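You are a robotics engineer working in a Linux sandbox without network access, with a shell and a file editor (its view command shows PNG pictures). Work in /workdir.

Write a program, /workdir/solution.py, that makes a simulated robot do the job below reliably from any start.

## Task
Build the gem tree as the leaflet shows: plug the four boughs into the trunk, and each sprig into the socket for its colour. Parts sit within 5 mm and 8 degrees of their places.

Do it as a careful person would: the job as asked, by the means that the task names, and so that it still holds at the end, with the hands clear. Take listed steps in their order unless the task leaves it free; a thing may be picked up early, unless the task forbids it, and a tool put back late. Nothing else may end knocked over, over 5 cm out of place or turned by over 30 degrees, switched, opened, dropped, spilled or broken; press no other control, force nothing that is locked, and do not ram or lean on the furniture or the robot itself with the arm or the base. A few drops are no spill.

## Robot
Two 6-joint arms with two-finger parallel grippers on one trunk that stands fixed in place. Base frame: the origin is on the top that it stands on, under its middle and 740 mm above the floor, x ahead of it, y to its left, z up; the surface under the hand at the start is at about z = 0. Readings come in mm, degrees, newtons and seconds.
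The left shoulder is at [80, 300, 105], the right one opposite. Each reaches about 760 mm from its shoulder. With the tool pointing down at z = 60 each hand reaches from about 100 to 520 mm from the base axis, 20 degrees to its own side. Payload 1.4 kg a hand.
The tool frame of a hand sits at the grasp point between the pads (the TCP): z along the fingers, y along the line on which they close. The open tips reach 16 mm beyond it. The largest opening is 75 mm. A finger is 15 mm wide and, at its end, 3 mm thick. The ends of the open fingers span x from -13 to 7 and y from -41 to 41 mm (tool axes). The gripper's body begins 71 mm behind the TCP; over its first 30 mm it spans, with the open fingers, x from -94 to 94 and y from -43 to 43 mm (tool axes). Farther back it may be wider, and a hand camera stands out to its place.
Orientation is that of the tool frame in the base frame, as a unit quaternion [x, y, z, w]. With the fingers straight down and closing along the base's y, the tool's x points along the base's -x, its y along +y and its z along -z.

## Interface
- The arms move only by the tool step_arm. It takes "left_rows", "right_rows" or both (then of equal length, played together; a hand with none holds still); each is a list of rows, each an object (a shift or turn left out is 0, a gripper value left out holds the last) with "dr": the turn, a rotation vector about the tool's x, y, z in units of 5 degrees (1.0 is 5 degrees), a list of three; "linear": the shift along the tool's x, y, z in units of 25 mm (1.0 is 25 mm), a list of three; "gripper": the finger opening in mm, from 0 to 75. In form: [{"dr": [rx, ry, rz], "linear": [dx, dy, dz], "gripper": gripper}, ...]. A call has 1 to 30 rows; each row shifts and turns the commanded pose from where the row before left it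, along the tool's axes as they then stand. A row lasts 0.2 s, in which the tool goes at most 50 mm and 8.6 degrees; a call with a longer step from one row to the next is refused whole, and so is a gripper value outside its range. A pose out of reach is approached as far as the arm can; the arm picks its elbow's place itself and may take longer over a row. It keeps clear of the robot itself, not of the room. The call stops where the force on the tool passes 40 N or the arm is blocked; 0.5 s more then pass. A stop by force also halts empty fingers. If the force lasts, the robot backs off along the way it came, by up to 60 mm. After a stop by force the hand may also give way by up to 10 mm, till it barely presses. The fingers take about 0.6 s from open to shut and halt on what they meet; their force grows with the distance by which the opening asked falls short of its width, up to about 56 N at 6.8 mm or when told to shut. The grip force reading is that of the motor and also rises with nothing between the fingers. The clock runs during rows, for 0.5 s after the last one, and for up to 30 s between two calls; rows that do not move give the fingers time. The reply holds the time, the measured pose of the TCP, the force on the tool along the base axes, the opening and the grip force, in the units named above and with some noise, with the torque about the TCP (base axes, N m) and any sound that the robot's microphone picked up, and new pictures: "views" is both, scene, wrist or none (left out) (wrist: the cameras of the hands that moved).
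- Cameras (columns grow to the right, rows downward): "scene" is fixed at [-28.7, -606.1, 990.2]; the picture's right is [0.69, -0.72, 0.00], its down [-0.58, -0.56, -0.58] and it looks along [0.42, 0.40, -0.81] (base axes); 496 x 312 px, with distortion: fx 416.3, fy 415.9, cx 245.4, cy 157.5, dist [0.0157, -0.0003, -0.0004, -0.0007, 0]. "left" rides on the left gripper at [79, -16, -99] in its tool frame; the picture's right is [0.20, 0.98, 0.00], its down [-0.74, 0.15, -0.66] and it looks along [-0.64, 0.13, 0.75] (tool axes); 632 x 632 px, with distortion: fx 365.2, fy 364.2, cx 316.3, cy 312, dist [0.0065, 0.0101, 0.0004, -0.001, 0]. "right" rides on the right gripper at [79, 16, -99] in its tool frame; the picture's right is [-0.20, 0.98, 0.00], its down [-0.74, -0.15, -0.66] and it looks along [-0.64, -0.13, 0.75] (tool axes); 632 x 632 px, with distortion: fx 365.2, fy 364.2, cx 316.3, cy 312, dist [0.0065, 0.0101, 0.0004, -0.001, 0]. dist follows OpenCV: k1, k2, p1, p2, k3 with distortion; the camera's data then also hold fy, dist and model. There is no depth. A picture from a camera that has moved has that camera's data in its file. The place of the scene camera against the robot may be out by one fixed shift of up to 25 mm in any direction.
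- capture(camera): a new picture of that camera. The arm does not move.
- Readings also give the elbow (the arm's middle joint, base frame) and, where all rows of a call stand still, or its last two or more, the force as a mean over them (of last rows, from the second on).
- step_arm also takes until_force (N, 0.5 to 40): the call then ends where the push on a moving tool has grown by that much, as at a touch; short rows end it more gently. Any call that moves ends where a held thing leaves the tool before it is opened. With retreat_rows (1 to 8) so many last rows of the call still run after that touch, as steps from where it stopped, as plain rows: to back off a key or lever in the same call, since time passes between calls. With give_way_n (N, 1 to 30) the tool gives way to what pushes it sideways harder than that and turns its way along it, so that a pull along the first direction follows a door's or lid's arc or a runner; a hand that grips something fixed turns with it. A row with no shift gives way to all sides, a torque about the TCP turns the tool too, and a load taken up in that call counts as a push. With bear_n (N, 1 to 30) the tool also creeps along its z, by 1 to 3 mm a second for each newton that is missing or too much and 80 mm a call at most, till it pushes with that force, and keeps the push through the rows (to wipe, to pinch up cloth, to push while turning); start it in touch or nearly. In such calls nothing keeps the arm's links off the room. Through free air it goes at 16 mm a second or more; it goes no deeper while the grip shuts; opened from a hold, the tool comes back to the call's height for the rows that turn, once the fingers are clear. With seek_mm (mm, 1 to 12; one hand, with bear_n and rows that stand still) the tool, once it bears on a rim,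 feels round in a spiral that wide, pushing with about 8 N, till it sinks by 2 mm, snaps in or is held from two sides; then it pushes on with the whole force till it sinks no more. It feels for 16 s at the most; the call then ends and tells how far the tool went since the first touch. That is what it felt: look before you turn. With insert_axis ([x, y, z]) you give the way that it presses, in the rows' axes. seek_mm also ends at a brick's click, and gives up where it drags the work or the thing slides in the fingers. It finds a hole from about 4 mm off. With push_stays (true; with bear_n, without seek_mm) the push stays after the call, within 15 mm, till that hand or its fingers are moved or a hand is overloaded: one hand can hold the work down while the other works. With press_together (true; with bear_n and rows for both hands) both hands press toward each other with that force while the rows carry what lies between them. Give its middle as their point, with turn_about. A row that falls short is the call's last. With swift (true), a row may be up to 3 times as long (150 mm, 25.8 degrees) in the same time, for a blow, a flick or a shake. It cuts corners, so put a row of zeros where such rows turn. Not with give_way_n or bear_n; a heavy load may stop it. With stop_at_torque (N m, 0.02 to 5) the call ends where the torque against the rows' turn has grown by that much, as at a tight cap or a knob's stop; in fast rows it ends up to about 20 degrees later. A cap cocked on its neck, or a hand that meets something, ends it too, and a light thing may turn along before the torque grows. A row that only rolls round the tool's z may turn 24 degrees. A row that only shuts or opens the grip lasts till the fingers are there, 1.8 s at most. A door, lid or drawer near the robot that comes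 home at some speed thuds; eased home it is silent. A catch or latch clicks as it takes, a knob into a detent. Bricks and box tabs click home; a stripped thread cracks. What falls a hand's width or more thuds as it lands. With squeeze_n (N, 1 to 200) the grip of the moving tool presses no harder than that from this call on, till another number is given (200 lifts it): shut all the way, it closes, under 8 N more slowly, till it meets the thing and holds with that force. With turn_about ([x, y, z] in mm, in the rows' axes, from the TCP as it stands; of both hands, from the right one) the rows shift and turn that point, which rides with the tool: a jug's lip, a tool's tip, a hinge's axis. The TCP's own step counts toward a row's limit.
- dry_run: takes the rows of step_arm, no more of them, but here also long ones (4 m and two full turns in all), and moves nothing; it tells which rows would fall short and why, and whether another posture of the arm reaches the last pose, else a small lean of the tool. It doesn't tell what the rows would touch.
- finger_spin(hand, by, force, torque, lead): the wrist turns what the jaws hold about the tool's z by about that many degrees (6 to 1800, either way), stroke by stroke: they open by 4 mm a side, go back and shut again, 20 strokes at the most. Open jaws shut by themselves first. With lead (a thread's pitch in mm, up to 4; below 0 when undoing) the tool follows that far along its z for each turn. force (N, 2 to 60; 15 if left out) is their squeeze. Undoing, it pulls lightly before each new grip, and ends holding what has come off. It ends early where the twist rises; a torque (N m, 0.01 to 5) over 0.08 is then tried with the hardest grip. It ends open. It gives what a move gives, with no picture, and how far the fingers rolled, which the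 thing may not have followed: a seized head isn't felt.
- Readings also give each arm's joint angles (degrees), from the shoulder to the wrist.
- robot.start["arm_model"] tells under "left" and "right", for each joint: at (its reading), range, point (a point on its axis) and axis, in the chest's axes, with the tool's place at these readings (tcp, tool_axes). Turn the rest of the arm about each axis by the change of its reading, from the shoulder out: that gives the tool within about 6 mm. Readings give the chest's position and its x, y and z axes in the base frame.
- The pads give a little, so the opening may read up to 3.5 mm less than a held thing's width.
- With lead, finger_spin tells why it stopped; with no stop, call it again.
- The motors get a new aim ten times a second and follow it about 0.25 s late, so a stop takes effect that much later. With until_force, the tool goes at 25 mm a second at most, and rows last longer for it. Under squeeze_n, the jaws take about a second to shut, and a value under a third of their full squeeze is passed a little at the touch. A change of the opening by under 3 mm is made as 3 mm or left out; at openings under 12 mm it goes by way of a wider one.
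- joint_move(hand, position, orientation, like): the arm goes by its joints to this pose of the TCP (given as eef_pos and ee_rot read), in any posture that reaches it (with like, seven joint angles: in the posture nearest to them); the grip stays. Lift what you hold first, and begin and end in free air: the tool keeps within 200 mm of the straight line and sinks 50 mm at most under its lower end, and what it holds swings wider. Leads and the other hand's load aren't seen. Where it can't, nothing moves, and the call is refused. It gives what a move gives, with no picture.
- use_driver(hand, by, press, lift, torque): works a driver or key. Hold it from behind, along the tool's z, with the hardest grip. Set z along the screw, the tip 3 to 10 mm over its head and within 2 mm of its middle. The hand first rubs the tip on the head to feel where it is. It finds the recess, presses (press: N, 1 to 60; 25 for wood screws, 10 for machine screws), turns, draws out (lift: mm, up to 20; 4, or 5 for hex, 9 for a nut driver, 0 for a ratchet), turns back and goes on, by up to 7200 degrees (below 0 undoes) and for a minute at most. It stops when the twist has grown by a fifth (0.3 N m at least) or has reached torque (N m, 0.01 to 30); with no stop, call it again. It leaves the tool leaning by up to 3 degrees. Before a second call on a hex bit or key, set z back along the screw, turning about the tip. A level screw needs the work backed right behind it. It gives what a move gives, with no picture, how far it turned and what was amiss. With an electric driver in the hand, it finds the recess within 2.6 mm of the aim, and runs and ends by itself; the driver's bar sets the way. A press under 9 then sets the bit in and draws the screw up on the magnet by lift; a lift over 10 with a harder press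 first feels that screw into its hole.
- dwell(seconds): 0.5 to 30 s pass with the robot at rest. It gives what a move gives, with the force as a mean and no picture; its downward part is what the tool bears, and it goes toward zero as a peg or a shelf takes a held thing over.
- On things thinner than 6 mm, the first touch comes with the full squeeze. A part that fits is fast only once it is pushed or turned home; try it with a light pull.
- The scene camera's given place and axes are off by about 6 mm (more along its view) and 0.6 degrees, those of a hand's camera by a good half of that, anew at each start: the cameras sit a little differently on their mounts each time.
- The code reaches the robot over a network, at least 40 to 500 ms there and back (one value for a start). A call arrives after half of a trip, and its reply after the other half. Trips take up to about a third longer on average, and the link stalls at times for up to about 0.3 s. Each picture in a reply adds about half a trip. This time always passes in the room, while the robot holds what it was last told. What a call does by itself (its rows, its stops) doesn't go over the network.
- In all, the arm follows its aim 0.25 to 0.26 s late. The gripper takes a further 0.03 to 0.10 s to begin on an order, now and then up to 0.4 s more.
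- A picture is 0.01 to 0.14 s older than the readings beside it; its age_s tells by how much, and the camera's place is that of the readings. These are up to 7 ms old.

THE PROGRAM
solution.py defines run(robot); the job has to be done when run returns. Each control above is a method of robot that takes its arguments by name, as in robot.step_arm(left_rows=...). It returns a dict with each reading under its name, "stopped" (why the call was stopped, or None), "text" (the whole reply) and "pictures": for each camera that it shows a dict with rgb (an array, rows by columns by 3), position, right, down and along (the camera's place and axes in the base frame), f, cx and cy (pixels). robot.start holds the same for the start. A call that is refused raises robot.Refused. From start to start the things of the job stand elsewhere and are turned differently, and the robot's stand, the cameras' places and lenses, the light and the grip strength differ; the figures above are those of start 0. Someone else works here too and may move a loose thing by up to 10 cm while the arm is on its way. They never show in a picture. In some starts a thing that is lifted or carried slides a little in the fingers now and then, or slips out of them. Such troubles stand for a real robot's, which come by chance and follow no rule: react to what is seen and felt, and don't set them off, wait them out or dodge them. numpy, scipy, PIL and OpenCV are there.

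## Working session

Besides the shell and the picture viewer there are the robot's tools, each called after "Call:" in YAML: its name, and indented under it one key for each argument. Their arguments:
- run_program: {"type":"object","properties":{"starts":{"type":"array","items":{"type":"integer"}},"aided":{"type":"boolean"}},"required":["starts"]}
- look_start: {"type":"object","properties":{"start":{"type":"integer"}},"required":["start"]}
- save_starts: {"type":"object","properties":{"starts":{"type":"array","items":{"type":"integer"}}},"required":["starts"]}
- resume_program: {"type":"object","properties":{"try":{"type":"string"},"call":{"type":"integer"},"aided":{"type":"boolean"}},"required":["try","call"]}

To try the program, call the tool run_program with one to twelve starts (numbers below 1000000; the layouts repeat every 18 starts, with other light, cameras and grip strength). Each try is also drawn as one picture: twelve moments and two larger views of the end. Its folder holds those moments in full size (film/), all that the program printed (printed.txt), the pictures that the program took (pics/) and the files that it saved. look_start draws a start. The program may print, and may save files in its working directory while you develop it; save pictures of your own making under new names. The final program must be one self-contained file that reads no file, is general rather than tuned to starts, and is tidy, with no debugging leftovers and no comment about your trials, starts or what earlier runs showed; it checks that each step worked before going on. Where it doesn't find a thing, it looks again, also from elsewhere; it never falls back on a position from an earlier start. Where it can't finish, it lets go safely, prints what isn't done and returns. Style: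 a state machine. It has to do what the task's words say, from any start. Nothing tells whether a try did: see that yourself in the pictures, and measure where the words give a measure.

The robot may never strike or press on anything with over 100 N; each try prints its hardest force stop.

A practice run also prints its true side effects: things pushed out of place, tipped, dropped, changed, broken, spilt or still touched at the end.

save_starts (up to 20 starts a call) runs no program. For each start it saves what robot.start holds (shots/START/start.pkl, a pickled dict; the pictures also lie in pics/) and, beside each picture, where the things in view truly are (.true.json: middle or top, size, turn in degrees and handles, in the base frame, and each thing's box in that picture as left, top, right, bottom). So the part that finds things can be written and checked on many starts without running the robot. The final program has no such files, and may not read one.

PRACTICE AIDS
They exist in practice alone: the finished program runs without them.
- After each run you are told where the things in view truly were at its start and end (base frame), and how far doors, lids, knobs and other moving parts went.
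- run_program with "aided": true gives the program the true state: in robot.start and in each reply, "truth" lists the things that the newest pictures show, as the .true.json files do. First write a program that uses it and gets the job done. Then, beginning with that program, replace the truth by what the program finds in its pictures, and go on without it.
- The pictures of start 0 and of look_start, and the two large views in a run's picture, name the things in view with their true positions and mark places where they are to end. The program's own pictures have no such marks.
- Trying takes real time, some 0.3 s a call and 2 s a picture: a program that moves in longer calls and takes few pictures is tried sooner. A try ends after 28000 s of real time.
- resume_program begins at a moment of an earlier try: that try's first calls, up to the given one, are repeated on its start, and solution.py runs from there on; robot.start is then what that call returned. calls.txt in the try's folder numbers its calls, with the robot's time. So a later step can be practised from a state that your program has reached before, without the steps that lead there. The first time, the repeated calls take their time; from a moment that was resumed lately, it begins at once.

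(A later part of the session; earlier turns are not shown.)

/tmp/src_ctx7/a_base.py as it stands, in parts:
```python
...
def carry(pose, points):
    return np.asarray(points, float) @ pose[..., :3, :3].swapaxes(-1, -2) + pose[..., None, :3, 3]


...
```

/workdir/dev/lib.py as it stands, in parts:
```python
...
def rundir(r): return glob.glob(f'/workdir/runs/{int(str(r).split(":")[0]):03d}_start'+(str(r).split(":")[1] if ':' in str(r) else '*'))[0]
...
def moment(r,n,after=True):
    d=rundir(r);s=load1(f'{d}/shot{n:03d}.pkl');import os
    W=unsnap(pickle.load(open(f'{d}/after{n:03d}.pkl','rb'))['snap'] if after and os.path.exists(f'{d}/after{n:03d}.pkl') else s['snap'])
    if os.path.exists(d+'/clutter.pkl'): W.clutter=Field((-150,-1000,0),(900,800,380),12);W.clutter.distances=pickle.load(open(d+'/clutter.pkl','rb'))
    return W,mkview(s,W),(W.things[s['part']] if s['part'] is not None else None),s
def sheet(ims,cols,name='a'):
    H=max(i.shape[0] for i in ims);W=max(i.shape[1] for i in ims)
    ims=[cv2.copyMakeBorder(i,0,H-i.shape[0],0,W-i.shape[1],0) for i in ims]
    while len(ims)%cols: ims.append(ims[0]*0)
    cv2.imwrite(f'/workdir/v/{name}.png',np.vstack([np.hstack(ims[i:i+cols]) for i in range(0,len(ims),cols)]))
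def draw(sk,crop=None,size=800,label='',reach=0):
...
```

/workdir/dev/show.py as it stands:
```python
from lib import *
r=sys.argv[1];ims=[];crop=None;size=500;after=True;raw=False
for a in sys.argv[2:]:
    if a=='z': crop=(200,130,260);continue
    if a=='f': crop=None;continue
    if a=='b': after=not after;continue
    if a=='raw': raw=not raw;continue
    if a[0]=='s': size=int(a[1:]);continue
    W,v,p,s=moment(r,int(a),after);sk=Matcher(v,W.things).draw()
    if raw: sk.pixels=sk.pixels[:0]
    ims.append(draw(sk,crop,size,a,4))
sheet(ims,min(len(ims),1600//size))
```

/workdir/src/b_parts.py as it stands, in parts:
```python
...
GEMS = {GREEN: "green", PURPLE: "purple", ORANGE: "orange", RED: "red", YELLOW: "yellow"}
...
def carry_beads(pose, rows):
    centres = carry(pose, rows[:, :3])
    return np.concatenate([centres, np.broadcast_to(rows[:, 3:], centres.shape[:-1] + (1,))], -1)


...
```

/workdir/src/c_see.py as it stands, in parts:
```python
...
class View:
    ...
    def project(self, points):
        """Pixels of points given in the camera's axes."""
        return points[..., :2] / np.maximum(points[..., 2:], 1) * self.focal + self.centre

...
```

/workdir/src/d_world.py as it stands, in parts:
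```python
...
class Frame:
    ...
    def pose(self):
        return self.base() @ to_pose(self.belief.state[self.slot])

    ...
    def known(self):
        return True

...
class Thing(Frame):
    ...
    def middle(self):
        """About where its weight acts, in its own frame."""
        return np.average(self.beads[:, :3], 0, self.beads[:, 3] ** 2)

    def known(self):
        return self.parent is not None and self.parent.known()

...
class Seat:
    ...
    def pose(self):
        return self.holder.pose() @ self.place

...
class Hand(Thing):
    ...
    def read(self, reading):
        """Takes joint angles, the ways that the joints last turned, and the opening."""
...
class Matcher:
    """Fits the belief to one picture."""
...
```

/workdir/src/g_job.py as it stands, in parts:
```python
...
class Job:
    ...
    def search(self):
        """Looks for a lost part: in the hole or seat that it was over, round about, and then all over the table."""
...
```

```bash
cd /workdir; sed -n '49,95p;372,430p' runs/023_start0/log.txt | cut -c1-190
```

```text
reach t=146 real=183 right open 19.5 long bough grip [ 53.8 -33.6  38.7] tilt 18 
   pic 24r all 0.91/500 part 0.90/195 off [-19.9   3.5 -54.5   0.1  -1.5  -0.5]
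grasp t=158 real=187 right open 25.5
     slide miss [ 1.1 -0.2  2.6] F [-0.9  0.1  0.3]
     slide miss [ 1.  -0.5 -0.6] F [ 1.  -0.7  0.3]
   pic 25r all 0.93/647 part 0.92/196 off [-0.1  0.4 -4.7 -0.2  0.2 -0. ]
     slide miss [ 1.4 -0.2  1.7] F [ 0.6 -0.6  0.3]
     slide miss [ 1.3 -0.2  1.6] F [-2.   1.1 -0.1]
     slide miss [-1.5  0.9 -1.4] F [-2.   0.3 -0.9]
     slide miss [ 3.2 -1.   3.3] F [1.4 0.7 1. ]
     slide miss [ 1.2 -0.4  0.9] F [-0.7  0.6 -1.3]
     slide miss [-2.1  1.1 -3.5] F [-2.1  0.3 -0.4]
lift t=171 real=195 right open 9.6
     slide miss [ 1.1 -0.3  2.8] F [-2.5  2.  -1.7]
   pic 26r all 0.93/590 part 0.92/210 holder 0.00/0 tip [141.2 181.3 -67.8] rot [-0.2  3.6  8.9] slid [-3.9  0.3 -2.6  0.3 -0.9  0. ] doubt 0.41
bring t=177 real=201 right open 9.4
   pic 27r all 0.86/676 part 0.89/220 holder 0.70/151 tip [-41.8 -14.  151.8] rot [12.3  7.7  0.1] slid [-3.7  0.3 -2.7  0.3 -1.1 -0.1] doubt 0.31
hover t=182 real=206 right open 9.4
   pic 28r all 0.88/749 part 0.90/206 holder 0.81/228 tip [-0.3 -4.3 21.3] rot [-1.1 -0.2 -0.1] slid [-3.8  0.3 -2.5  0.3 -1.2 -0.1] doubt 0.24
   pic 29l all 0.93/566 part 0.95/92 holder 0.91/183 tip [-0.1 -3.9 19.1] rot [-1.3 -0.2 -0.2] slid [-3.7  0.3 -2.6  0.3 -1.2 -0. ] doubt 0.24
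align t=196 real=223 right open 9.4
     slide miss [-1.4 -0.4 -4.3] F [ 0.4 -0.2 -0.3]
     slide miss [-0.3 -0.4 -1.8] F [1.8 1.7 0.2]
     slide miss [ 0.3 -0.3  0.6] F [ 0.4 -0.1  1.2]
   pic 30r all 0.89/774 part 0.89/212 holder 0.89/256 tip [-0.3 -2.   1.5] rot [-0.5 -0.2  0.1] slid [-3.8  0.3 -2.4  0.3 -1.3  0.1] doubt 0.25
   pic 31l all 0.92/560 part 0.91/95 holder 0.89/178 tip [-0.2 -2.2  1.2] rot [-0.5 -0.2  0.1] slid [-3.8  0.3 -2.4  0.3 -1.3  0.1] doubt 0.21
     slide miss [-2.5 -0.4 -5. ] F [-0.5  0.  -1.7]
     slide miss [-0.2  0.2  1. ] F [0.  0.7 0.7]
   pic 32r all 0.91/763 part 0.89/208 holder 0.92/260 tip [ 0.8 -1.8 -0.6] rot [-0.8 -0.2 -0.1] slid [-3.9  0.4 -2.3  0.4 -1.2  0.2] doubt 0.24
   pic 33l all 0.93/560 part 0.91/95 holder 0.94/178 tip [ 0.7 -1.7 -0.7] rot [-0.7 -0.2 -0.1] slid [-3.9  0.3 -2.3  0.4 -1.2  0.2] doubt 0.20
     slide miss [-1.5 -0.2 -2.2] F [ 1.2  0.2 -1.6]
     slide miss [-0.   0.   0.3] F [ 1.8 -0.8 -1. ]
   pic 34r all 0.91/770 part 0.91/215 holder 0.90/256 tip [ 0.5 -0.3  2.8] rot [-0.2 -0.2 -0.1] slid [-4.   0.3 -2.2  0.3 -1.3  0.2] doubt 0.24
   pic 35l all 0.92/561 part 0.95/94 holder 0.91/178 tip [0.4 0.  2.8] rot [-0.2 -0.1 -0.1] slid [-3.9  0.3 -2.3  0.3 -1.3  0.2] doubt 0.22
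enter t=212 real=243 right open 9.4
     slide miss [ 0.2  0.4 -0.8] F [ 0.4  0.8 -1.6]
   pic 36r all 0.89/766 part 0.88/204 holder 0.88/273 tip [-0.  -0.4 -6.8] rot [0.2 0.4 0.2] slid [-4.   0.3 -2.2  0.6 -1.2  0.4] doubt 0.25
   pic 37l all 0.91/564 part 0.90/98 holder 0.88/183 tip [-0.1 -0.1 -6.9] rot [0.3 0.4 0.2] slid [-4.   0.3 -2.4  0.6 -1.1  0.4] doubt 0.21
push_home t=217 real=250 right open 9.4
     slide miss [-0.7  0.3  0.9] F [-0.3  0.5 -0.5]
     slide miss [-0.1  0.  -3.1] F [ 0.1 -0.4  0.8]
   pic 38r all 0.91/747 part 0.91/190 holder 0.89/287 tip [ -0.4  -0.2 -19.3] rot [0.1 0.3 0.6] slid [-3.9  0.4 -2.3  1.  -1.2  0.8] doubt 0.33
   pic 39l all 0.90/555 part 0.92/85 holder 0.89/186 tip [ -0.4  -0.1 -19.4] rot [0.2 0.3 0.6] slid [-3.8  0.4 -2.4  1.  -1.1  0.7] doubt 0.26
release t=223 real=257 right open 9.4
     slide miss [-1.6 -0.1  0.5] F [-1.2 -0.7 -1.3]
   pic 40r all 0.93/749 part 0.94/209 holder 0.94/217 tip [ -0.5   0.  -19.7] rot [-0.4  1.8 -0.1]
choose t=229 real=260 right open 19.2
reach t=1227 real=1120 right open 47.1 green sprig grip [ 0.  0. 32.] tilt 24 
   pic 193r all 0.92/315 part 0.85/19 off [ 18.9   7.4 -67.    0.1   0.5  -0.1]
grasp t=1242 real=1124 right open 53.0
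     slide miss [ 0.3  0.  -0.3] F [-0.4 -0.1 -1.5]
     slide miss [-0.4 -1.1 -0.6] F [ 0.  -0.5  0.2]
   pic 194r all 0.91/256 part 0.93/29 off [-2.8  0.  -3.2  0.2 -0.2  0.1]
     slide miss [-0.2 -0.1 -0.6] F [0.1 1.  0.6]
lift t=1251 real=1132 right open 40.6
     slide miss [1.  1.3 2.1] F [-0.3 -0.7 -0.6]
   pic 195r all 0.91/285 part 0.97/48 holder 0.00/0 tip [-216.3 -241.8 -131.8] rot [-2.2 -1.9  0. ] slid [-0.6  0.2  0.  -0.3 -1.1  0.2] doubt 1.09
bring t=1256 real=1138 right open 40.3
   pic 196r all 0.89/715 part 0.94/48 holder 0.90/176 tip [-16.4  -6.6  76. ] rot [ 3.1 -1.1  0. ] slid [-0.6  0.   0.3 -0.8 -1.2  0.2] doubt 0.80
hover t=1262 real=1144 right open 40.3
   pic 197r all 0.92/821 part 0.97/33 holder 0.92/182 tip [-0.6 -1.8 24.6] rot [ 0.5 -0.  -0. ] slid [-0.6  0.2  0.5 -0.4 -1.4  0.2] doubt 0.66
   pic 198l all 0.94/702 part 0.95/30 holder 0.88/70 tip [-0.3 -0.9 23.9] rot [0.5 0.  0. ] slid [-0.2  0.2 -0.4 -0.4 -1.3  0.2] doubt 0.32
align t=1273 real=1156 right open 40.3
     slide miss [ 0.3  0.1 -0.3] F [ 0.3 -0.1  1. ]
   pic 199r all 0.93/766 part 0.98/40 holder 0.92/179 tip [ 0.1 -0.5  3.7] rot [0.3 0.2 0. ] slid [-0.2  0.3 -0.4 -0.2 -1.3  0.3] doubt 0.48
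   pic 200l all 0.95/668 part 0.91/10 holder 0.89/67 tip [ 0.1 -0.6  3.8] rot [ 0.3  0.2 -0. ] slid [-0.2  0.3 -0.3 -0.2 -1.3  0.3] doubt 0.37
enter t=1277 real=1161 right open 40.3
     slide miss [ 1.4 -0.6 -0.2] F [ 1.8 -0.5  0.1]
   pic 201r all 0.93/720 part 0.96/25 holder 0.91/178 tip [ 0.  -0.6 -7. ] rot [ 0.1 -0.7 -0. ] slid [-0.8  0.2  0.5  0.  -0.3  1.2] doubt 2.49
   pic 202l all 0.94/669 part 0.61/5 holder 0.93/65 tip [-0.2 -1.9 -6.2] rot [-0.8  0.1 -0. ] slid [-0.8  0.1  1.3  0.  -1.4  1.2] doubt 1.00
push_home t=1281 real=1168 right open 40.3
     slide miss [ 0.8 -0.6  0.8] F [ 0.8  0.1 -0.2]
     slide miss [ 1.  -0.  -3.9] F [-0.3 -0.2  1.1]
   pic 203r all 0.90/698 part 0.75/19 holder 0.92/164 tip [ -0.2  -1.2 -14.4] rot [-0.1  0.6 -0. ] slid [-0.8  0.4  1.6  0.5 -1.3  1. ] doubt 1.09
   pic 204l all 0.93/677 part 0.62/9 holder 0.86/61 tip [ -0.1  -2.6 -13.9] rot [-1.8  1.4  0. ] slid [-0.5 -0.   2.   0.1 -3.1  1.3] doubt 0.77
     slide miss [ 3.4 -0.1 -7.5] F [-0.4 -0.8  4.6]
   pic 205r all 0.93/719 part 0.92/19 holder 0.93/168 tip [ -0.2  -2.8 -13.7] rot [0.  0.1 0. ] slid [-0.6  0.3  2.1  0.3 -3.2  0.4] doubt 0.94
   pic 206l all 0.92/677 part 0.57/14 holder 0.80/59 tip [ -0.   -3.1 -13.6] rot [-1.3  0.5 -0. ] slid [-0.1  0.   1.9 -0.1 -4.3  0.9] doubt 0.65
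  SETBACK the green sprig didn't go home
recover t=1290 real=1184 right open 40.3
resume t=1294 real=1190 right open 40.3
hover t=1294 real=1190 right open 40.3
   pic 207r all 0.93/816 part 0.90/50 holder 0.96/206 tip [-2.3  2.4 21.9] rot [ 3.3 -1.1 -0. ] slid [-0.6  0.5  0.7  0.8 -1.3  1.1] doubt 1.69
   pic 208l all 0.94/703 part 0.96/22 holder 0.90/76 tip [-2.6  3.3 21.2] rot [ 3.2 -1.   0. ] slid [-0.1  0.7 -0.4  0.9 -1.5  1.2] doubt 0.29
align t=1299 real=1197 right open 40.3
     slide miss [-0.3 -0.9  0.6] F [ 0.1 -0.2  0.1]
     slide miss [ 0.5 -0.1  1. ] F [-0.3 -0.7 -0.9]
   pic 209r all 0.93/753 part 0.83/39 holder 0.95/192 tip [-0.1 -0.7  2.3] rot [ 0.  -0.3 -0. ] slid [-0.2  0.6 -0.3  0.2 -1.4 -0.2] doubt 0.46
   pic 210l all 0.92/681 part 0.85/8 holder 0.89/72 tip [-0.1 -0.6  2.5] rot [ 0.  -0.2  0. ] slid [-0.2  0.6 -0.2  0.2 -1.4 -0.2] doubt 0.37
enter t=1304 real=1205 right open 40.3
     slide miss [ 0.2 -0.4 -0.6] F [0.4 1.5 0.2]
   pic 211r all 0.92/722 MOVED green sprig 4 part 0.91/25 holder 0.93/190 tip [ 0.2 -3.7 -5.6] rot [0.9 2.7 0. ] slid [-1.4  1.3  2.7  2.6 -2.3 -1. ] doubt 2.97
   pic 212l all 0.93/681 part 0.76/14 holder 0.88/62 tip [ 0.9 -4.5 -5.5] rot [-2.1  4.7 -0. ] slid [ 0.3  1.2  1.8  2.7 -6.   0.2] doubt 0.68
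push_home t=1308 real=1212 right open 40.3
     slide miss [ 4.4  0.2 -2.8] F [ 0.4 -0.8  2.4]
     slide miss [ 4.4  0.6 -8.1] F [-2.4 -1.2  8. ]
   pic 213r all 0.93/718 part 0.86/20 holder 0.91/192 tip [ 0.6 -3.5 -9.6] rot [-0.4  0.8  0. ] slid [-0.1  1.5  1.8  3.1 -5.5  0.3] doubt 0.87
   pic 214l all 0.93/686 part 0.68/15 holder 0.87/63 tip [  0.4  -3.2 -10.1] rot [-0.9  1.7 -0. ] slid [ 0.6  1.8  1.1  3.4 -6.5  0.1] doubt 0.60
     slide miss [  2.7  -0.5 -11.7] F [-0.7 -0.3  6.5]
   pic 215r all 0.91/735 part 0.86/21 holder 0.90/198 tip [ -0.1  -1.2 -11. ] rot [ 0.7 -0.8  0. ] slid [-0.1  1.6  0.6  2.8 -6.2  1.6] doubt 0.82
   pic 216l all 0.93/686 part 0.81/4 holder 0.82/73 tip [ -0.3  -0.8 -11.3] rot [ 0.9 -1.   0. ] slid [-0.   1.7  0.4  2.9 -6.   1.5] doubt 0.70
  SETBACK the green sprig didn't go home
recover t=1319 real=1231 right open 40.3
resume t=1322 real=1237 right open 40.3
hover t=1322 real=1237 right open 40.3
   pic 217r all 0.63/658 MISSING green sprig part 0.93/40 holder 0.12/215 tip [ 3.5  1.1 22.6] rot [-0.5 -2.4  0. ] slid [-1.6  0.8  2.4  1.5 -5.8  1.8] doubt 1.85
```

```bash
cd /workdir/dev; cat > zoom.py <<'EOF'
# zoom.py RUN:start size crop n... : crop round the held part's peg
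from lib import *
r=sys.argv[1];size=int(sys.argv[2]);w=int(sys.argv[3]);ims=[];raw=False
for a in sys.argv[4:]:
    if a=='raw': raw=not raw;continue
    W,v,p,s=moment(r,int(a));m=Matcher(v,W.things);sk=m.draw()
    c=v.project(carry(inv(m.camera)@p.pose(),[(0,0,-8)]))[0]
    if raw: sk.pixels=sk.pixels[:0]
    ims.append(draw(sk,(c[0]-w/2,c[1]-w/2,w),size,a,4))
sheet(ims,min(len(ims),1600//size))
EOF
python3 zoom.py 23:0 400 130 raw 199 201 203 205 200 202 204 206 209 211 213 215 210 212 214 216
```

```text
(no output)
```

View /workdir/v/a.png

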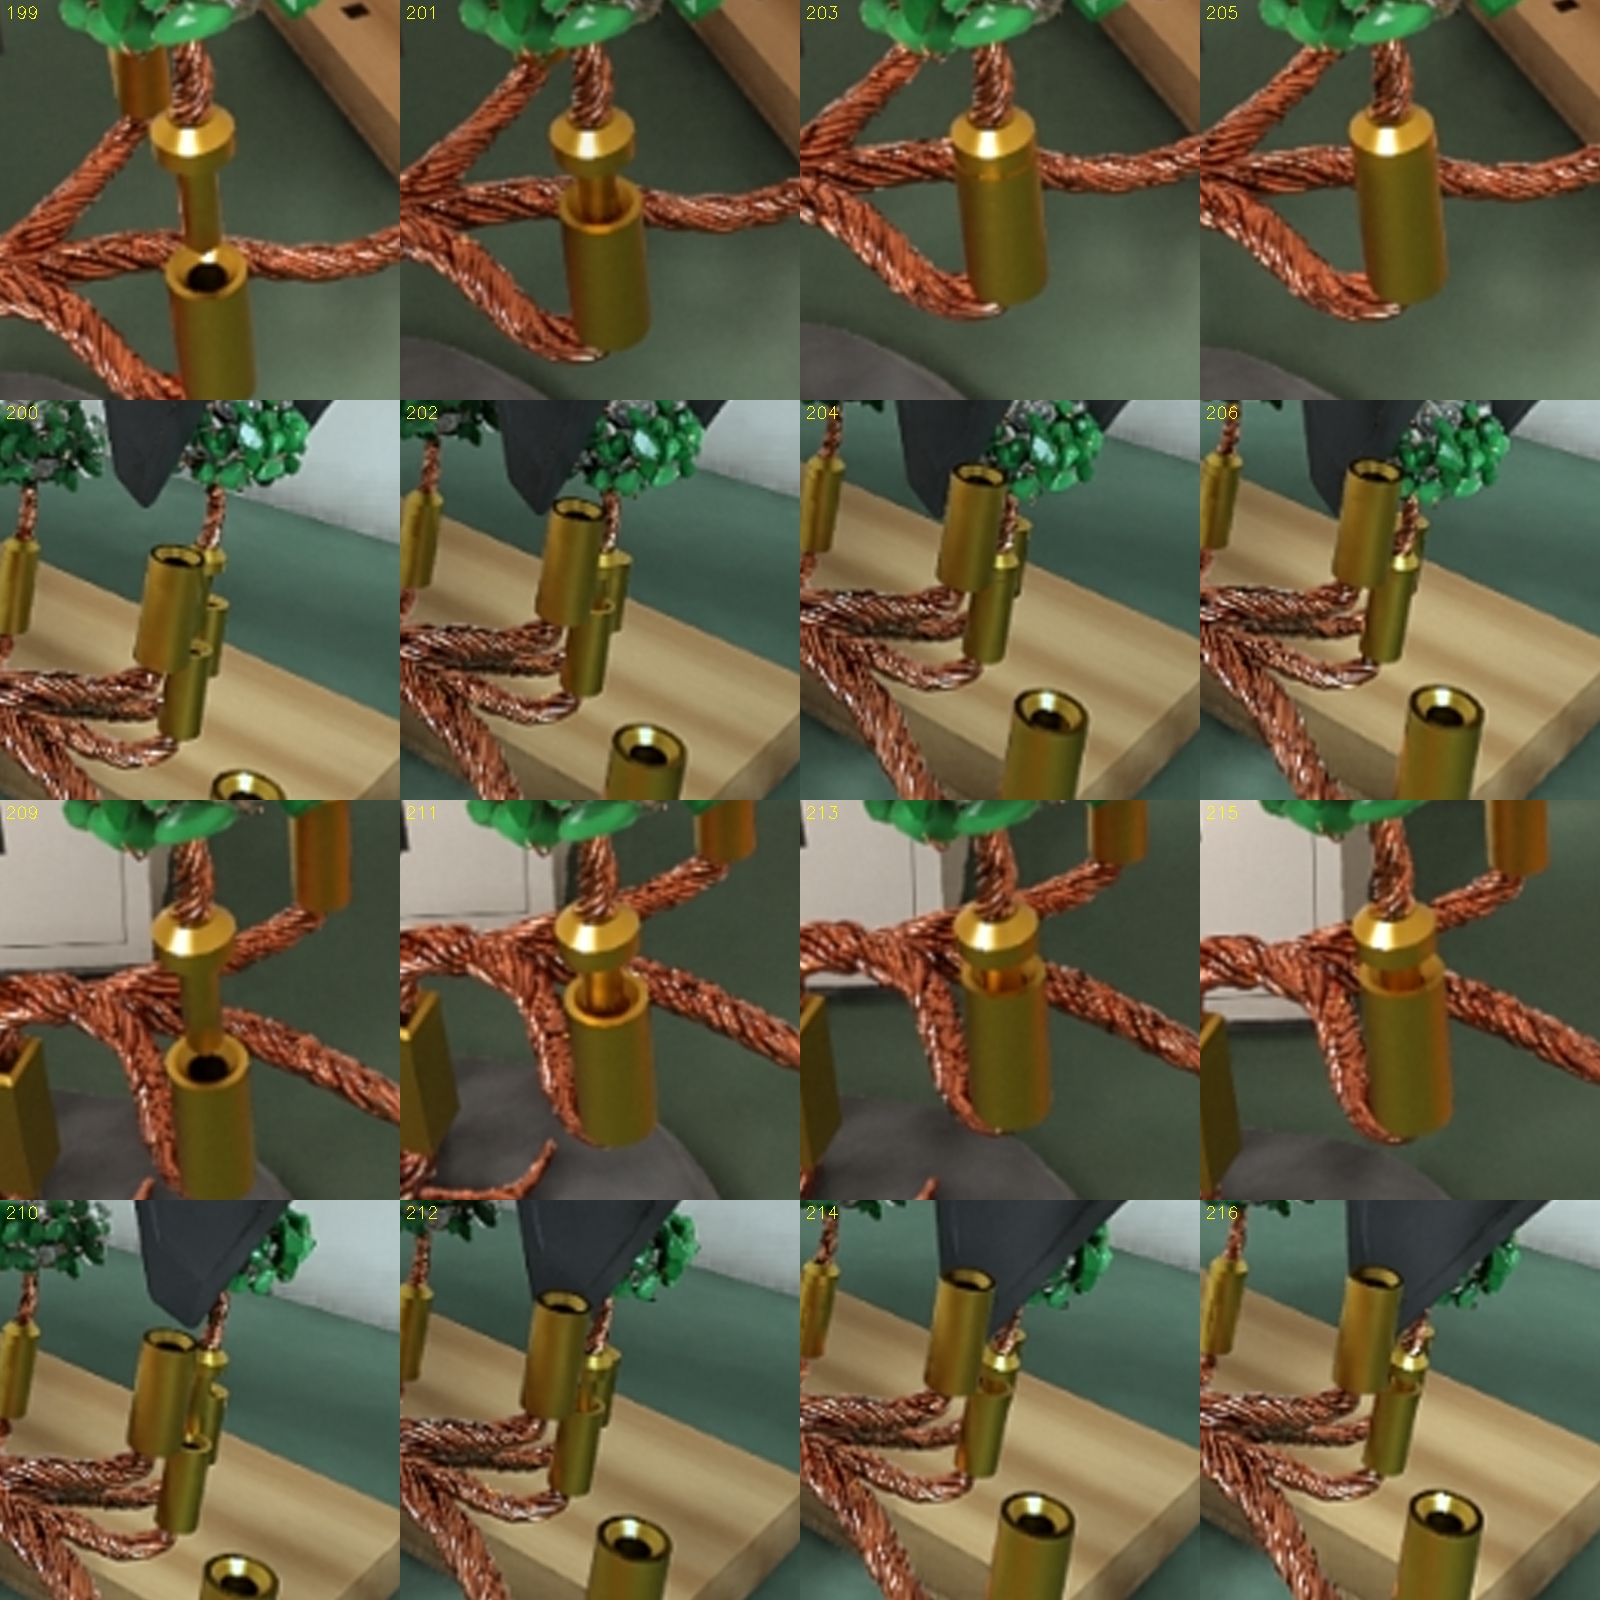

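```bash
cd /workdir; for s in 11 1 6 7; do echo "== $s"; grep -n "SETBACK\|^search\|^put_back\|^lay_down\|^survey\|SPARE" runs/023_start$s/log.txt | cut -c1-130 | awk '{k=$2$3$4$5$6; if(k!=p) print; p=k}' | head -42; done
```

```text
== 11
2:survey t=4 real=3 right open 75.0
183:  SETBACK DROP green sprig [ 360.4 -133.9  138.5] pic 68
184:  SETBACK emulated slip
188:search t=461 real=460 right open 46.6
193:search t=538 real=526 right open 46.6
198:  SETBACK no way to plug in a green sprig for now
368:  SETBACK DROP purple sprig [357.5 -36.7  68.1] pic 138
369:  SETBACK emulated slip
373:search t=935 real=944 right open 46.8
389:put_back t=990 real=984 left open 9.0
391:lay_down t=990 real=991 left open 9.0
394:search t=1011 real=1009 left open 22.0
399:reach t=1030 real=1028 left open 22.0 purple sprig grip [-0.  0. 32.] tilt 54 SPARE
405:  SETBACK the fingers aren't at the purple sprig
409:reach t=1053 real=1047 left open 53.1 purple sprig grip [-0.  0. 32.] tilt 54 SPARE
415:  SETBACK the fingers aren't at the purple sprig
419:reach t=1069 real=1062 left open 53.1 purple sprig grip [ 0. -0. 32.] tilt 54 SPARE
425:  SETBACK the fingers aren't at the purple sprig
429:reach t=1085 real=1079 left open 53.1 purple sprig grip [-0.  0. 32.] tilt 54 SPARE
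435:  SETBACK the fingers aren't at the purple sprig
439:reach t=1102 real=1099 left open 53.1 purple sprig grip [-0.  0. 32.] tilt 54 SPARE
445:  SETBACK the fingers aren't at the purple sprig
449:reach t=1118 real=1116 left open 53.1 purple sprig grip [-0. -0. 32.] tilt 55 SPARE
455:  SETBACK the fingers aren't at the purple sprig
459:reach t=1135 real=1135 left open 53.1 purple sprig grip [-0.  0. 32.] tilt 55 SPARE
465:  SETBACK the fingers aren't at the purple sprig
469:reach t=1152 real=1153 left open 53.1 purple sprig grip [-0.  0. 32.] tilt 49 SPARE
475:  SETBACK the fingers aren't at the purple sprig
478:survey t=1169 real=1166 left open 53.1
490:reach t=1229 real=1215 left open 53.1 purple sprig grip [-0.  0. 32.] tilt 61 SPARE
496:  SETBACK the fingers aren't at the purple sprig
500:reach t=1252 real=1230 left open 53.1 purple sprig grip [ 0. -0. 32.] tilt 49 SPARE
506:  SETBACK the fingers aren't at the purple sprig
510:reach t=1269 real=1248 left open 53.1 purple sprig grip [-0.  0. 32.] tilt 54 SPARE
516:  SETBACK the fingers aren't at the purple sprig
520:reach t=1285 real=1264 left open 53.1 purple sprig grip [ 0.  0. 32.] tilt 49 SPARE
523:  SETBACK the left arm stopped: stopped in row 3 (left hand): the force on the tool passed its limit at 40 N (the readings are
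527:reach t=1298 real=1278 left open 53.1 purple sprig grip [ 0.  0. 32.] tilt 49 SPARE
533:  SETBACK the fingers aren't at the purple sprig
537:reach t=1316 real=1297 left open 53.1 purple sprig grip [ 0. -0. 32.] tilt 61 SPARE
543:  SETBACK the fingers aren't at the purple sprig
547:reach t=1333 real=1318 left open 53.1 purple sprig grip [-0.  0. 32.] tilt 54 SPARE
== 1
2:survey t=3 real=3 right open 75.0
60:  SETBACK DROP long bough [ 435.2 -344.8  127.2] pic 26
61:  SETBACK emulated slip
65:search t=170 real=197 right open 19.0
320:  SETBACK DROP purple sprig [425.1  97.6 156.6] pic 123
321:  SETBACK emulated slip
325:search t=702 real=766 right open 46.8
330:search t=781 real=822 left open 75.0
335:  SETBACK no way to plug in a purple sprig for now
516:  SETBACK DROP orange sprig [178.7 -69.3  46.4] pic 195
517:  SETBACK emulated slip
521:search t=1173 real=1247 right open 46.6
560:  SETBACK no way to plug in a purple sprig for now
== 6
2:survey t=3 real=3 right open 75.1
28:  SETBACK DROP long bough [ 304.4 -613.9   53.8] pic 12
29:  SETBACK emulated slip
33:search t=107 real=134 right open 18.9
48:  SETBACK the right arm stopped: stopped in row 6 (right hand): the held thing left the tool; the commanded pose is now the mea
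52:search t=158 real=174 right open 18.9
204:  SETBACK DROP green sprig [ 285.1 -219.8  176.2] pic 78
205:  SETBACK emulated slip
209:search t=494 real=521 right open 46.7
214:search t=562 real=579 right open 46.7
219:search t=624 real=630 right open 46.7
224:search t=695 real=688 right open 46.7
229:search t=757 real=732 right open 46.7
234:search t=826 real=783 right open 46.7
385:  SETBACK DROP purple sprig [ 129.2 -100.5  110.1] pic 199
386:  SETBACK emulated slip
390:search t=1206 real=1138 right open 47.5
395:search t=1273 real=1185 right open 47.5
400:search t=1335 real=1229 right open 47.5
405:search t=1405 real=1278 right open 47.5
410:search t=1469 real=1327 right open 47.5
415:search t=1541 real=1375 right open 47.5
== 7
2:survey t=4 real=3 right open 75.1
183:  SETBACK DROP green sprig [351.6 145.3  46.2] pic 73
184:  SETBACK emulated slip
188:search t=437 real=480 left open 47.0
386:  SETBACK DROP purple sprig [373.   80.6 258.4] pic 145
387:  SETBACK emulated slip
391:search t=841 real=933 right open 46.7
396:search t=925 real=988 left open 47.0
401:search t=996 real=1034 right open 46.7
406:search t=1078 real=1085 right open 46.7
411:search t=1152 real=1134 right open 46.7
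416:search t=1237 real=1186 right open 46.7
```

```bash
cd /workdir; sed -n '373,416p' runs/023_start11/log.txt | cut -c1-170; ls runs/023_start11/film | head -20; cd dev; python3 show.py 23:11 s520 $(sed -n '373,404p' ../runs/023_start11/log.txt | grep -o "pic [0-9]*" | cut -c5- | sed -n '3,5p;8,10p')
```

```text
search t=935 real=944 right open 46.8
   pic 139r all 0.92/50
   pic 140r all 0.89/261
   pic 141r all 0.87/88
choose t=954 real=958 right open 46.8
reach t=954 real=966 left open 75.0 purple sprig grip [ 0.  0. -8.] tilt 135 
   pic 142l all 0.91/182 part 0.91/22 off [ 36.2  -1.8 -41.    1.9  -0.2  -2.4]
grasp t=972 real=970 left open 22.1
     slide miss [-0.1  1.9 -1.5] F [-0.7 -0.6  1.2]
     slide miss [ 0.7 -0.6  8.3] F [ 2.4  0.4 -0.8]
   pic 143l all 0.82/153 part 0.88/33 off [-5.6  0.   1.5  0.1 -0.1 -0.8]
     slide miss [-0.1 -0.2 -1.5] F [-1.5  1.  -0.6]
lift t=982 real=977 left open 9.0
     slide miss [ 2.  -0.5  5.3] F [-0.6 -0.2 -1. ]
   pic 144l all 0.89/164 part 0.74/18 holder 0.00/0 tip [-518.8   27.2  -69.8] rot [160.  -75.3  -0. ] slid [ 0.5  0.4  0.7  1.9 -0.2 -1.4] doubt 1.09
bring t=990 real=984 left open 9.0
put_back t=990 real=984 left open 9.0
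bring t=990 real=991 left open 9.0
lay_down t=990 real=991 left open 9.0
     slide miss [2.1 0.8 0.7] F [0.3 0.8 0. ]
choose t=1011 real=1009 left open 22.0
search t=1011 real=1009 left open 22.0
   pic 145l all 0.00/0
   pic 146l all 0.00/0
   pic 147l all 0.00/0
choose t=1030 real=1022 left open 22.0
reach t=1030 real=1028 left open 22.0 purple sprig grip [-0.  0. 32.] tilt 54 SPARE
   pic 148l all 0.93/45 part 0.93/45 off [ 32.1   1.  -43.1  -1.4  -0.2  -0.8]
grasp t=1044 real=1034 left open 53.1
     slide miss [-0.6  4.5 -7. ] F [ 0.6 -2.4  2.9]
     slide miss [ -1.3  -4.  -20. ] F [ 0.1  6.4 15.2]
   pic 149l all 0.92/53 part 0.92/53 off [  9.6  -3.7 -22.   -0.6  -0.2  -1.5]
  SETBACK the fingers aren't at the purple sprig
recover t=1049 real=1039 left open 52.9
resume t=1053 real=1042 left open 53.1
choose t=1053 real=1042 left open 53.1
reach t=1053 real=1047 left open 53.1 purple sprig grip [-0.  0. 32.] tilt 54 SPARE
   pic 150l all 0.98/45 part 0.98/45 off [ 29.1  -1.2 -38.5  -1.2   0.1  -0.8]
grasp t=1060 real=1051 left open 53.1
     slide miss [ 1.2  6.  -5.9] F [-1.  -1.7  5.4]
     slide miss [  0.3  -2.5 -18.3] F [-2.4  6.  18.2]
   pic 151l all 0.97/55 part 0.97/55 off [  9.5  -2.8 -20.1  -0.4  -0.2  -0.8]
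  SETBACK the fingers aren't at the purple sprig
recover t=1065 real=1055 left open 52.9
00_0s.png
01_76s.png
02_129s.png
03_200s.png
04_321s.png
05_500s.png
06_774s.png
07_965s.png
08_1194s.png
09_1473s.png
10_1821s.png
11_2153s.png
```

View /workdir/v/a.png

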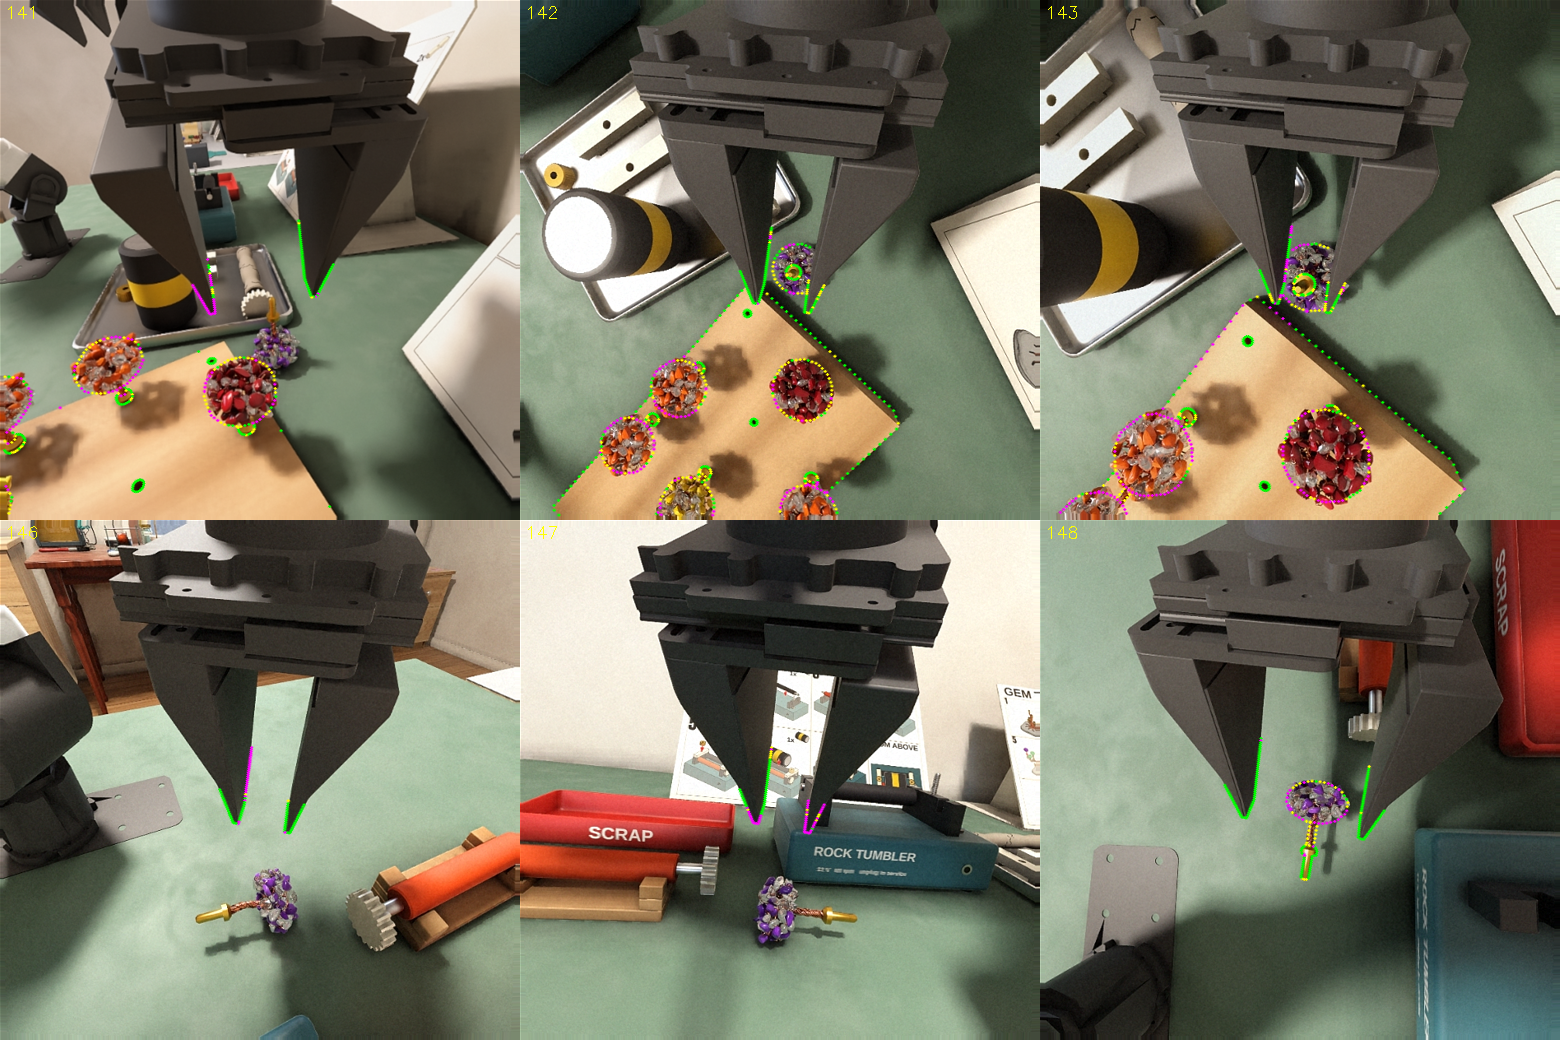

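```bash
cd /workdir/dev; cat > t7.py <<'EOF'
from lib import *
ims=[]
for a in sys.argv[1:]:
    r,n=a.split('/');W,v,p,s=moment(r,int(n))
    D=W.clutter.distances;h=(D<=0).sum(2)*12
    im=cv2.applyColorMap(np.clip(h*255/300,0,255).astype(np.uint8),cv2.COLORMAP_JET);im[h==0]=255
    k=4;im=cv2.resize(im,None,fx=k,fy=k,interpolation=cv2.INTER_NEAREST)
    for t in W.things:
        if t.known():
            for b in carry_beads(t.pose(),t.beads): cv2.circle(im,(int((b[1]+1000)/12*k),int((b[0]+150)/12*k)),max(1,int(b[3]/12*k)),(0,0,255) if t is p else (0,0,0),-1)
    im=im[::-1,::-1].copy();cv2.putText(im,a+' '+str(p.pose()[:3,3].round()),(5,15),0,.5,(0,0,0));ims.append(im)
sheet(ims,3,'b')
EOF
grep -n "pic" ../runs/023_start11/log.txt | awk -F: '$1>188 && $1<200' | cut -c1-60;  grep -n "pic" ../runs/023_start1/log.txt | awk -F: '$1>325 && $1<340' | cut -c1-60; python3 t7.py 23:11/148 23:11/83 23:1/138; python3 show.py 23:11 s500 80 81 82; cp ../v/a.png /tmp/a1.png; python3 show.py 23:1 s500 135 136 137; python3 -c "
import cv2,numpy as np
b=cv2.imread('/workdir/v/b.png');b=cv2.resize(b,(1500,int(b.shape[0]*1500/b.shape[1])))
cv2.imwrite('/workdir/v/a.png',np.vstack([b,cv2.imread('/tmp/a1.png'),cv2.imread('/workdir/v/a.png')]))"
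```

```text
189:   pic 69r all 0.92/213
190:   pic 70r all 0.92/216
191:   pic 71r all 0.92/311
194:   pic 81r all 0.91/412
195:   pic 82r all 0.90/339
196:   pic 83r all 0.87/646
326:   pic 124r all 0.96/61
327:   pic 125l all 0.79/221
328:   pic 126l all 0.78/277
331:   pic 136l all 0.82/387
332:   pic 137l all 0.92/348
333:   pic 138l all 0.84/412
```

View /workdir/v/a.png

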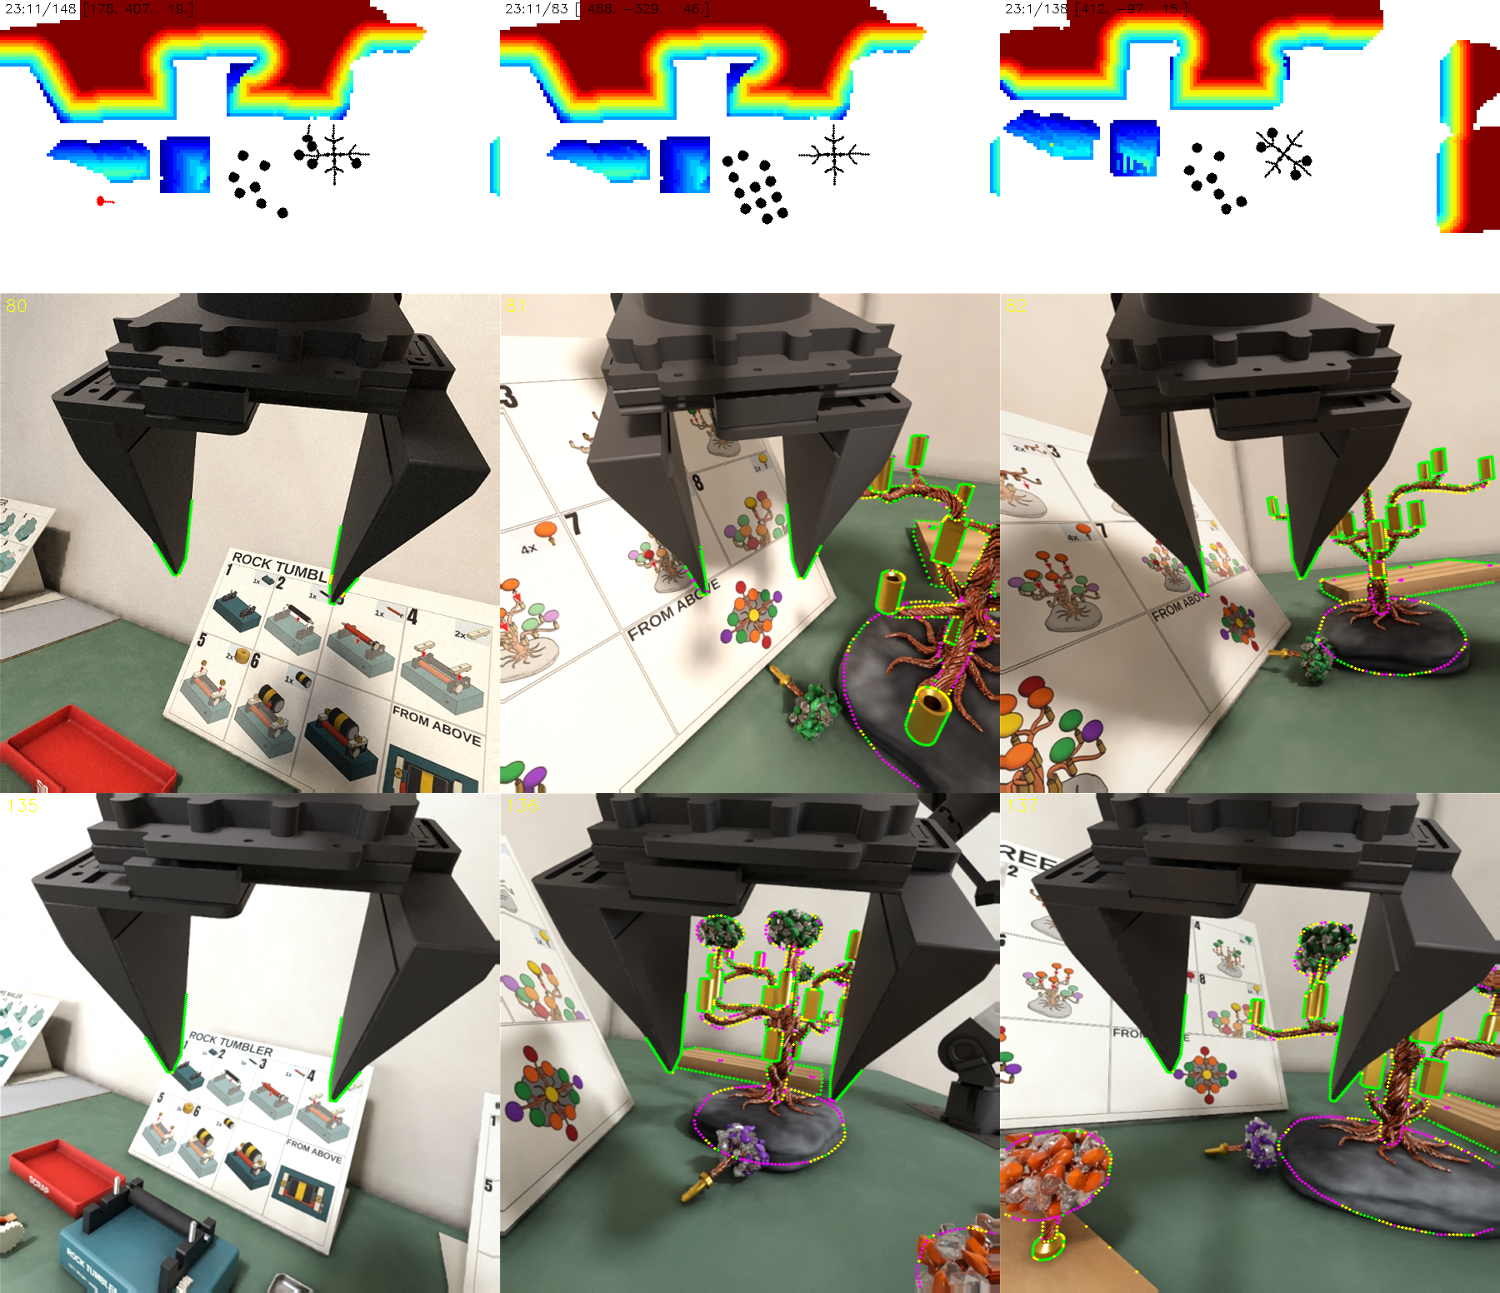

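```bash
cd /workdir/dev; cat > t8.py <<'EOF'
from lib import *
import re
r=sys.argv[1];lines=open(rundir(r)+'/log.txt').read().split('\n')
for i,l in enumerate(lines):
    if l.startswith('search') and 'pic' in lines[i+1]:
        n=int(re.search(r'pic (\d+)',lines[i+1])[1]);W,v,p,s=moment(r,n);print(n,p.name,GEMS.get(p.sort),carry(p.pose(),[p.middle()])[0].round())
EOF
python3 t8.py 23:6; python3 t8.py 23:0; python3 show.py 23:6 raw s400 82 83 84 85 86 87 88 94 95 96 97 98
```

```text
13 long bough None [ 312. -655.   32.]
20 long bough None [ 299. -652.   78.]
79 sprig green [ 281. -228.  206.]
91 sprig green [ 453. -256.   20.]
101 sprig green [ 453. -255.   20.]
113 sprig green [ 453. -255.   20.]
123 sprig green [ 454. -258.   23.]
135 sprig green [ 455. -256.   20.]
200 sprig purple [ 130. -101.  141.]
212 sprig purple [ 428. -208.   53.]
222 sprig purple [ 429. -209.   51.]
234 sprig purple [ 425. -210.   51.]
244 sprig purple [ 430. -209.   50.]
256 sprig purple [451. -58.  49.]
57 short bough None [ 607. -453.   90.]
61 short bough None [ 607. -453.   90.]
67 short bough None [ 584. -286.  213.]
101 sprig green [353.  17. 133.]
113 sprig green [ 609. -120.   29.]
123 sprig green [ 603. -118.   19.]
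135 sprig green [ 608. -121.   30.]
145 sprig green [ 605. -118.   20.]
157 sprig green [ 587. -127.   47.]
533 sprig purple [ 220. -416.  325.]
```

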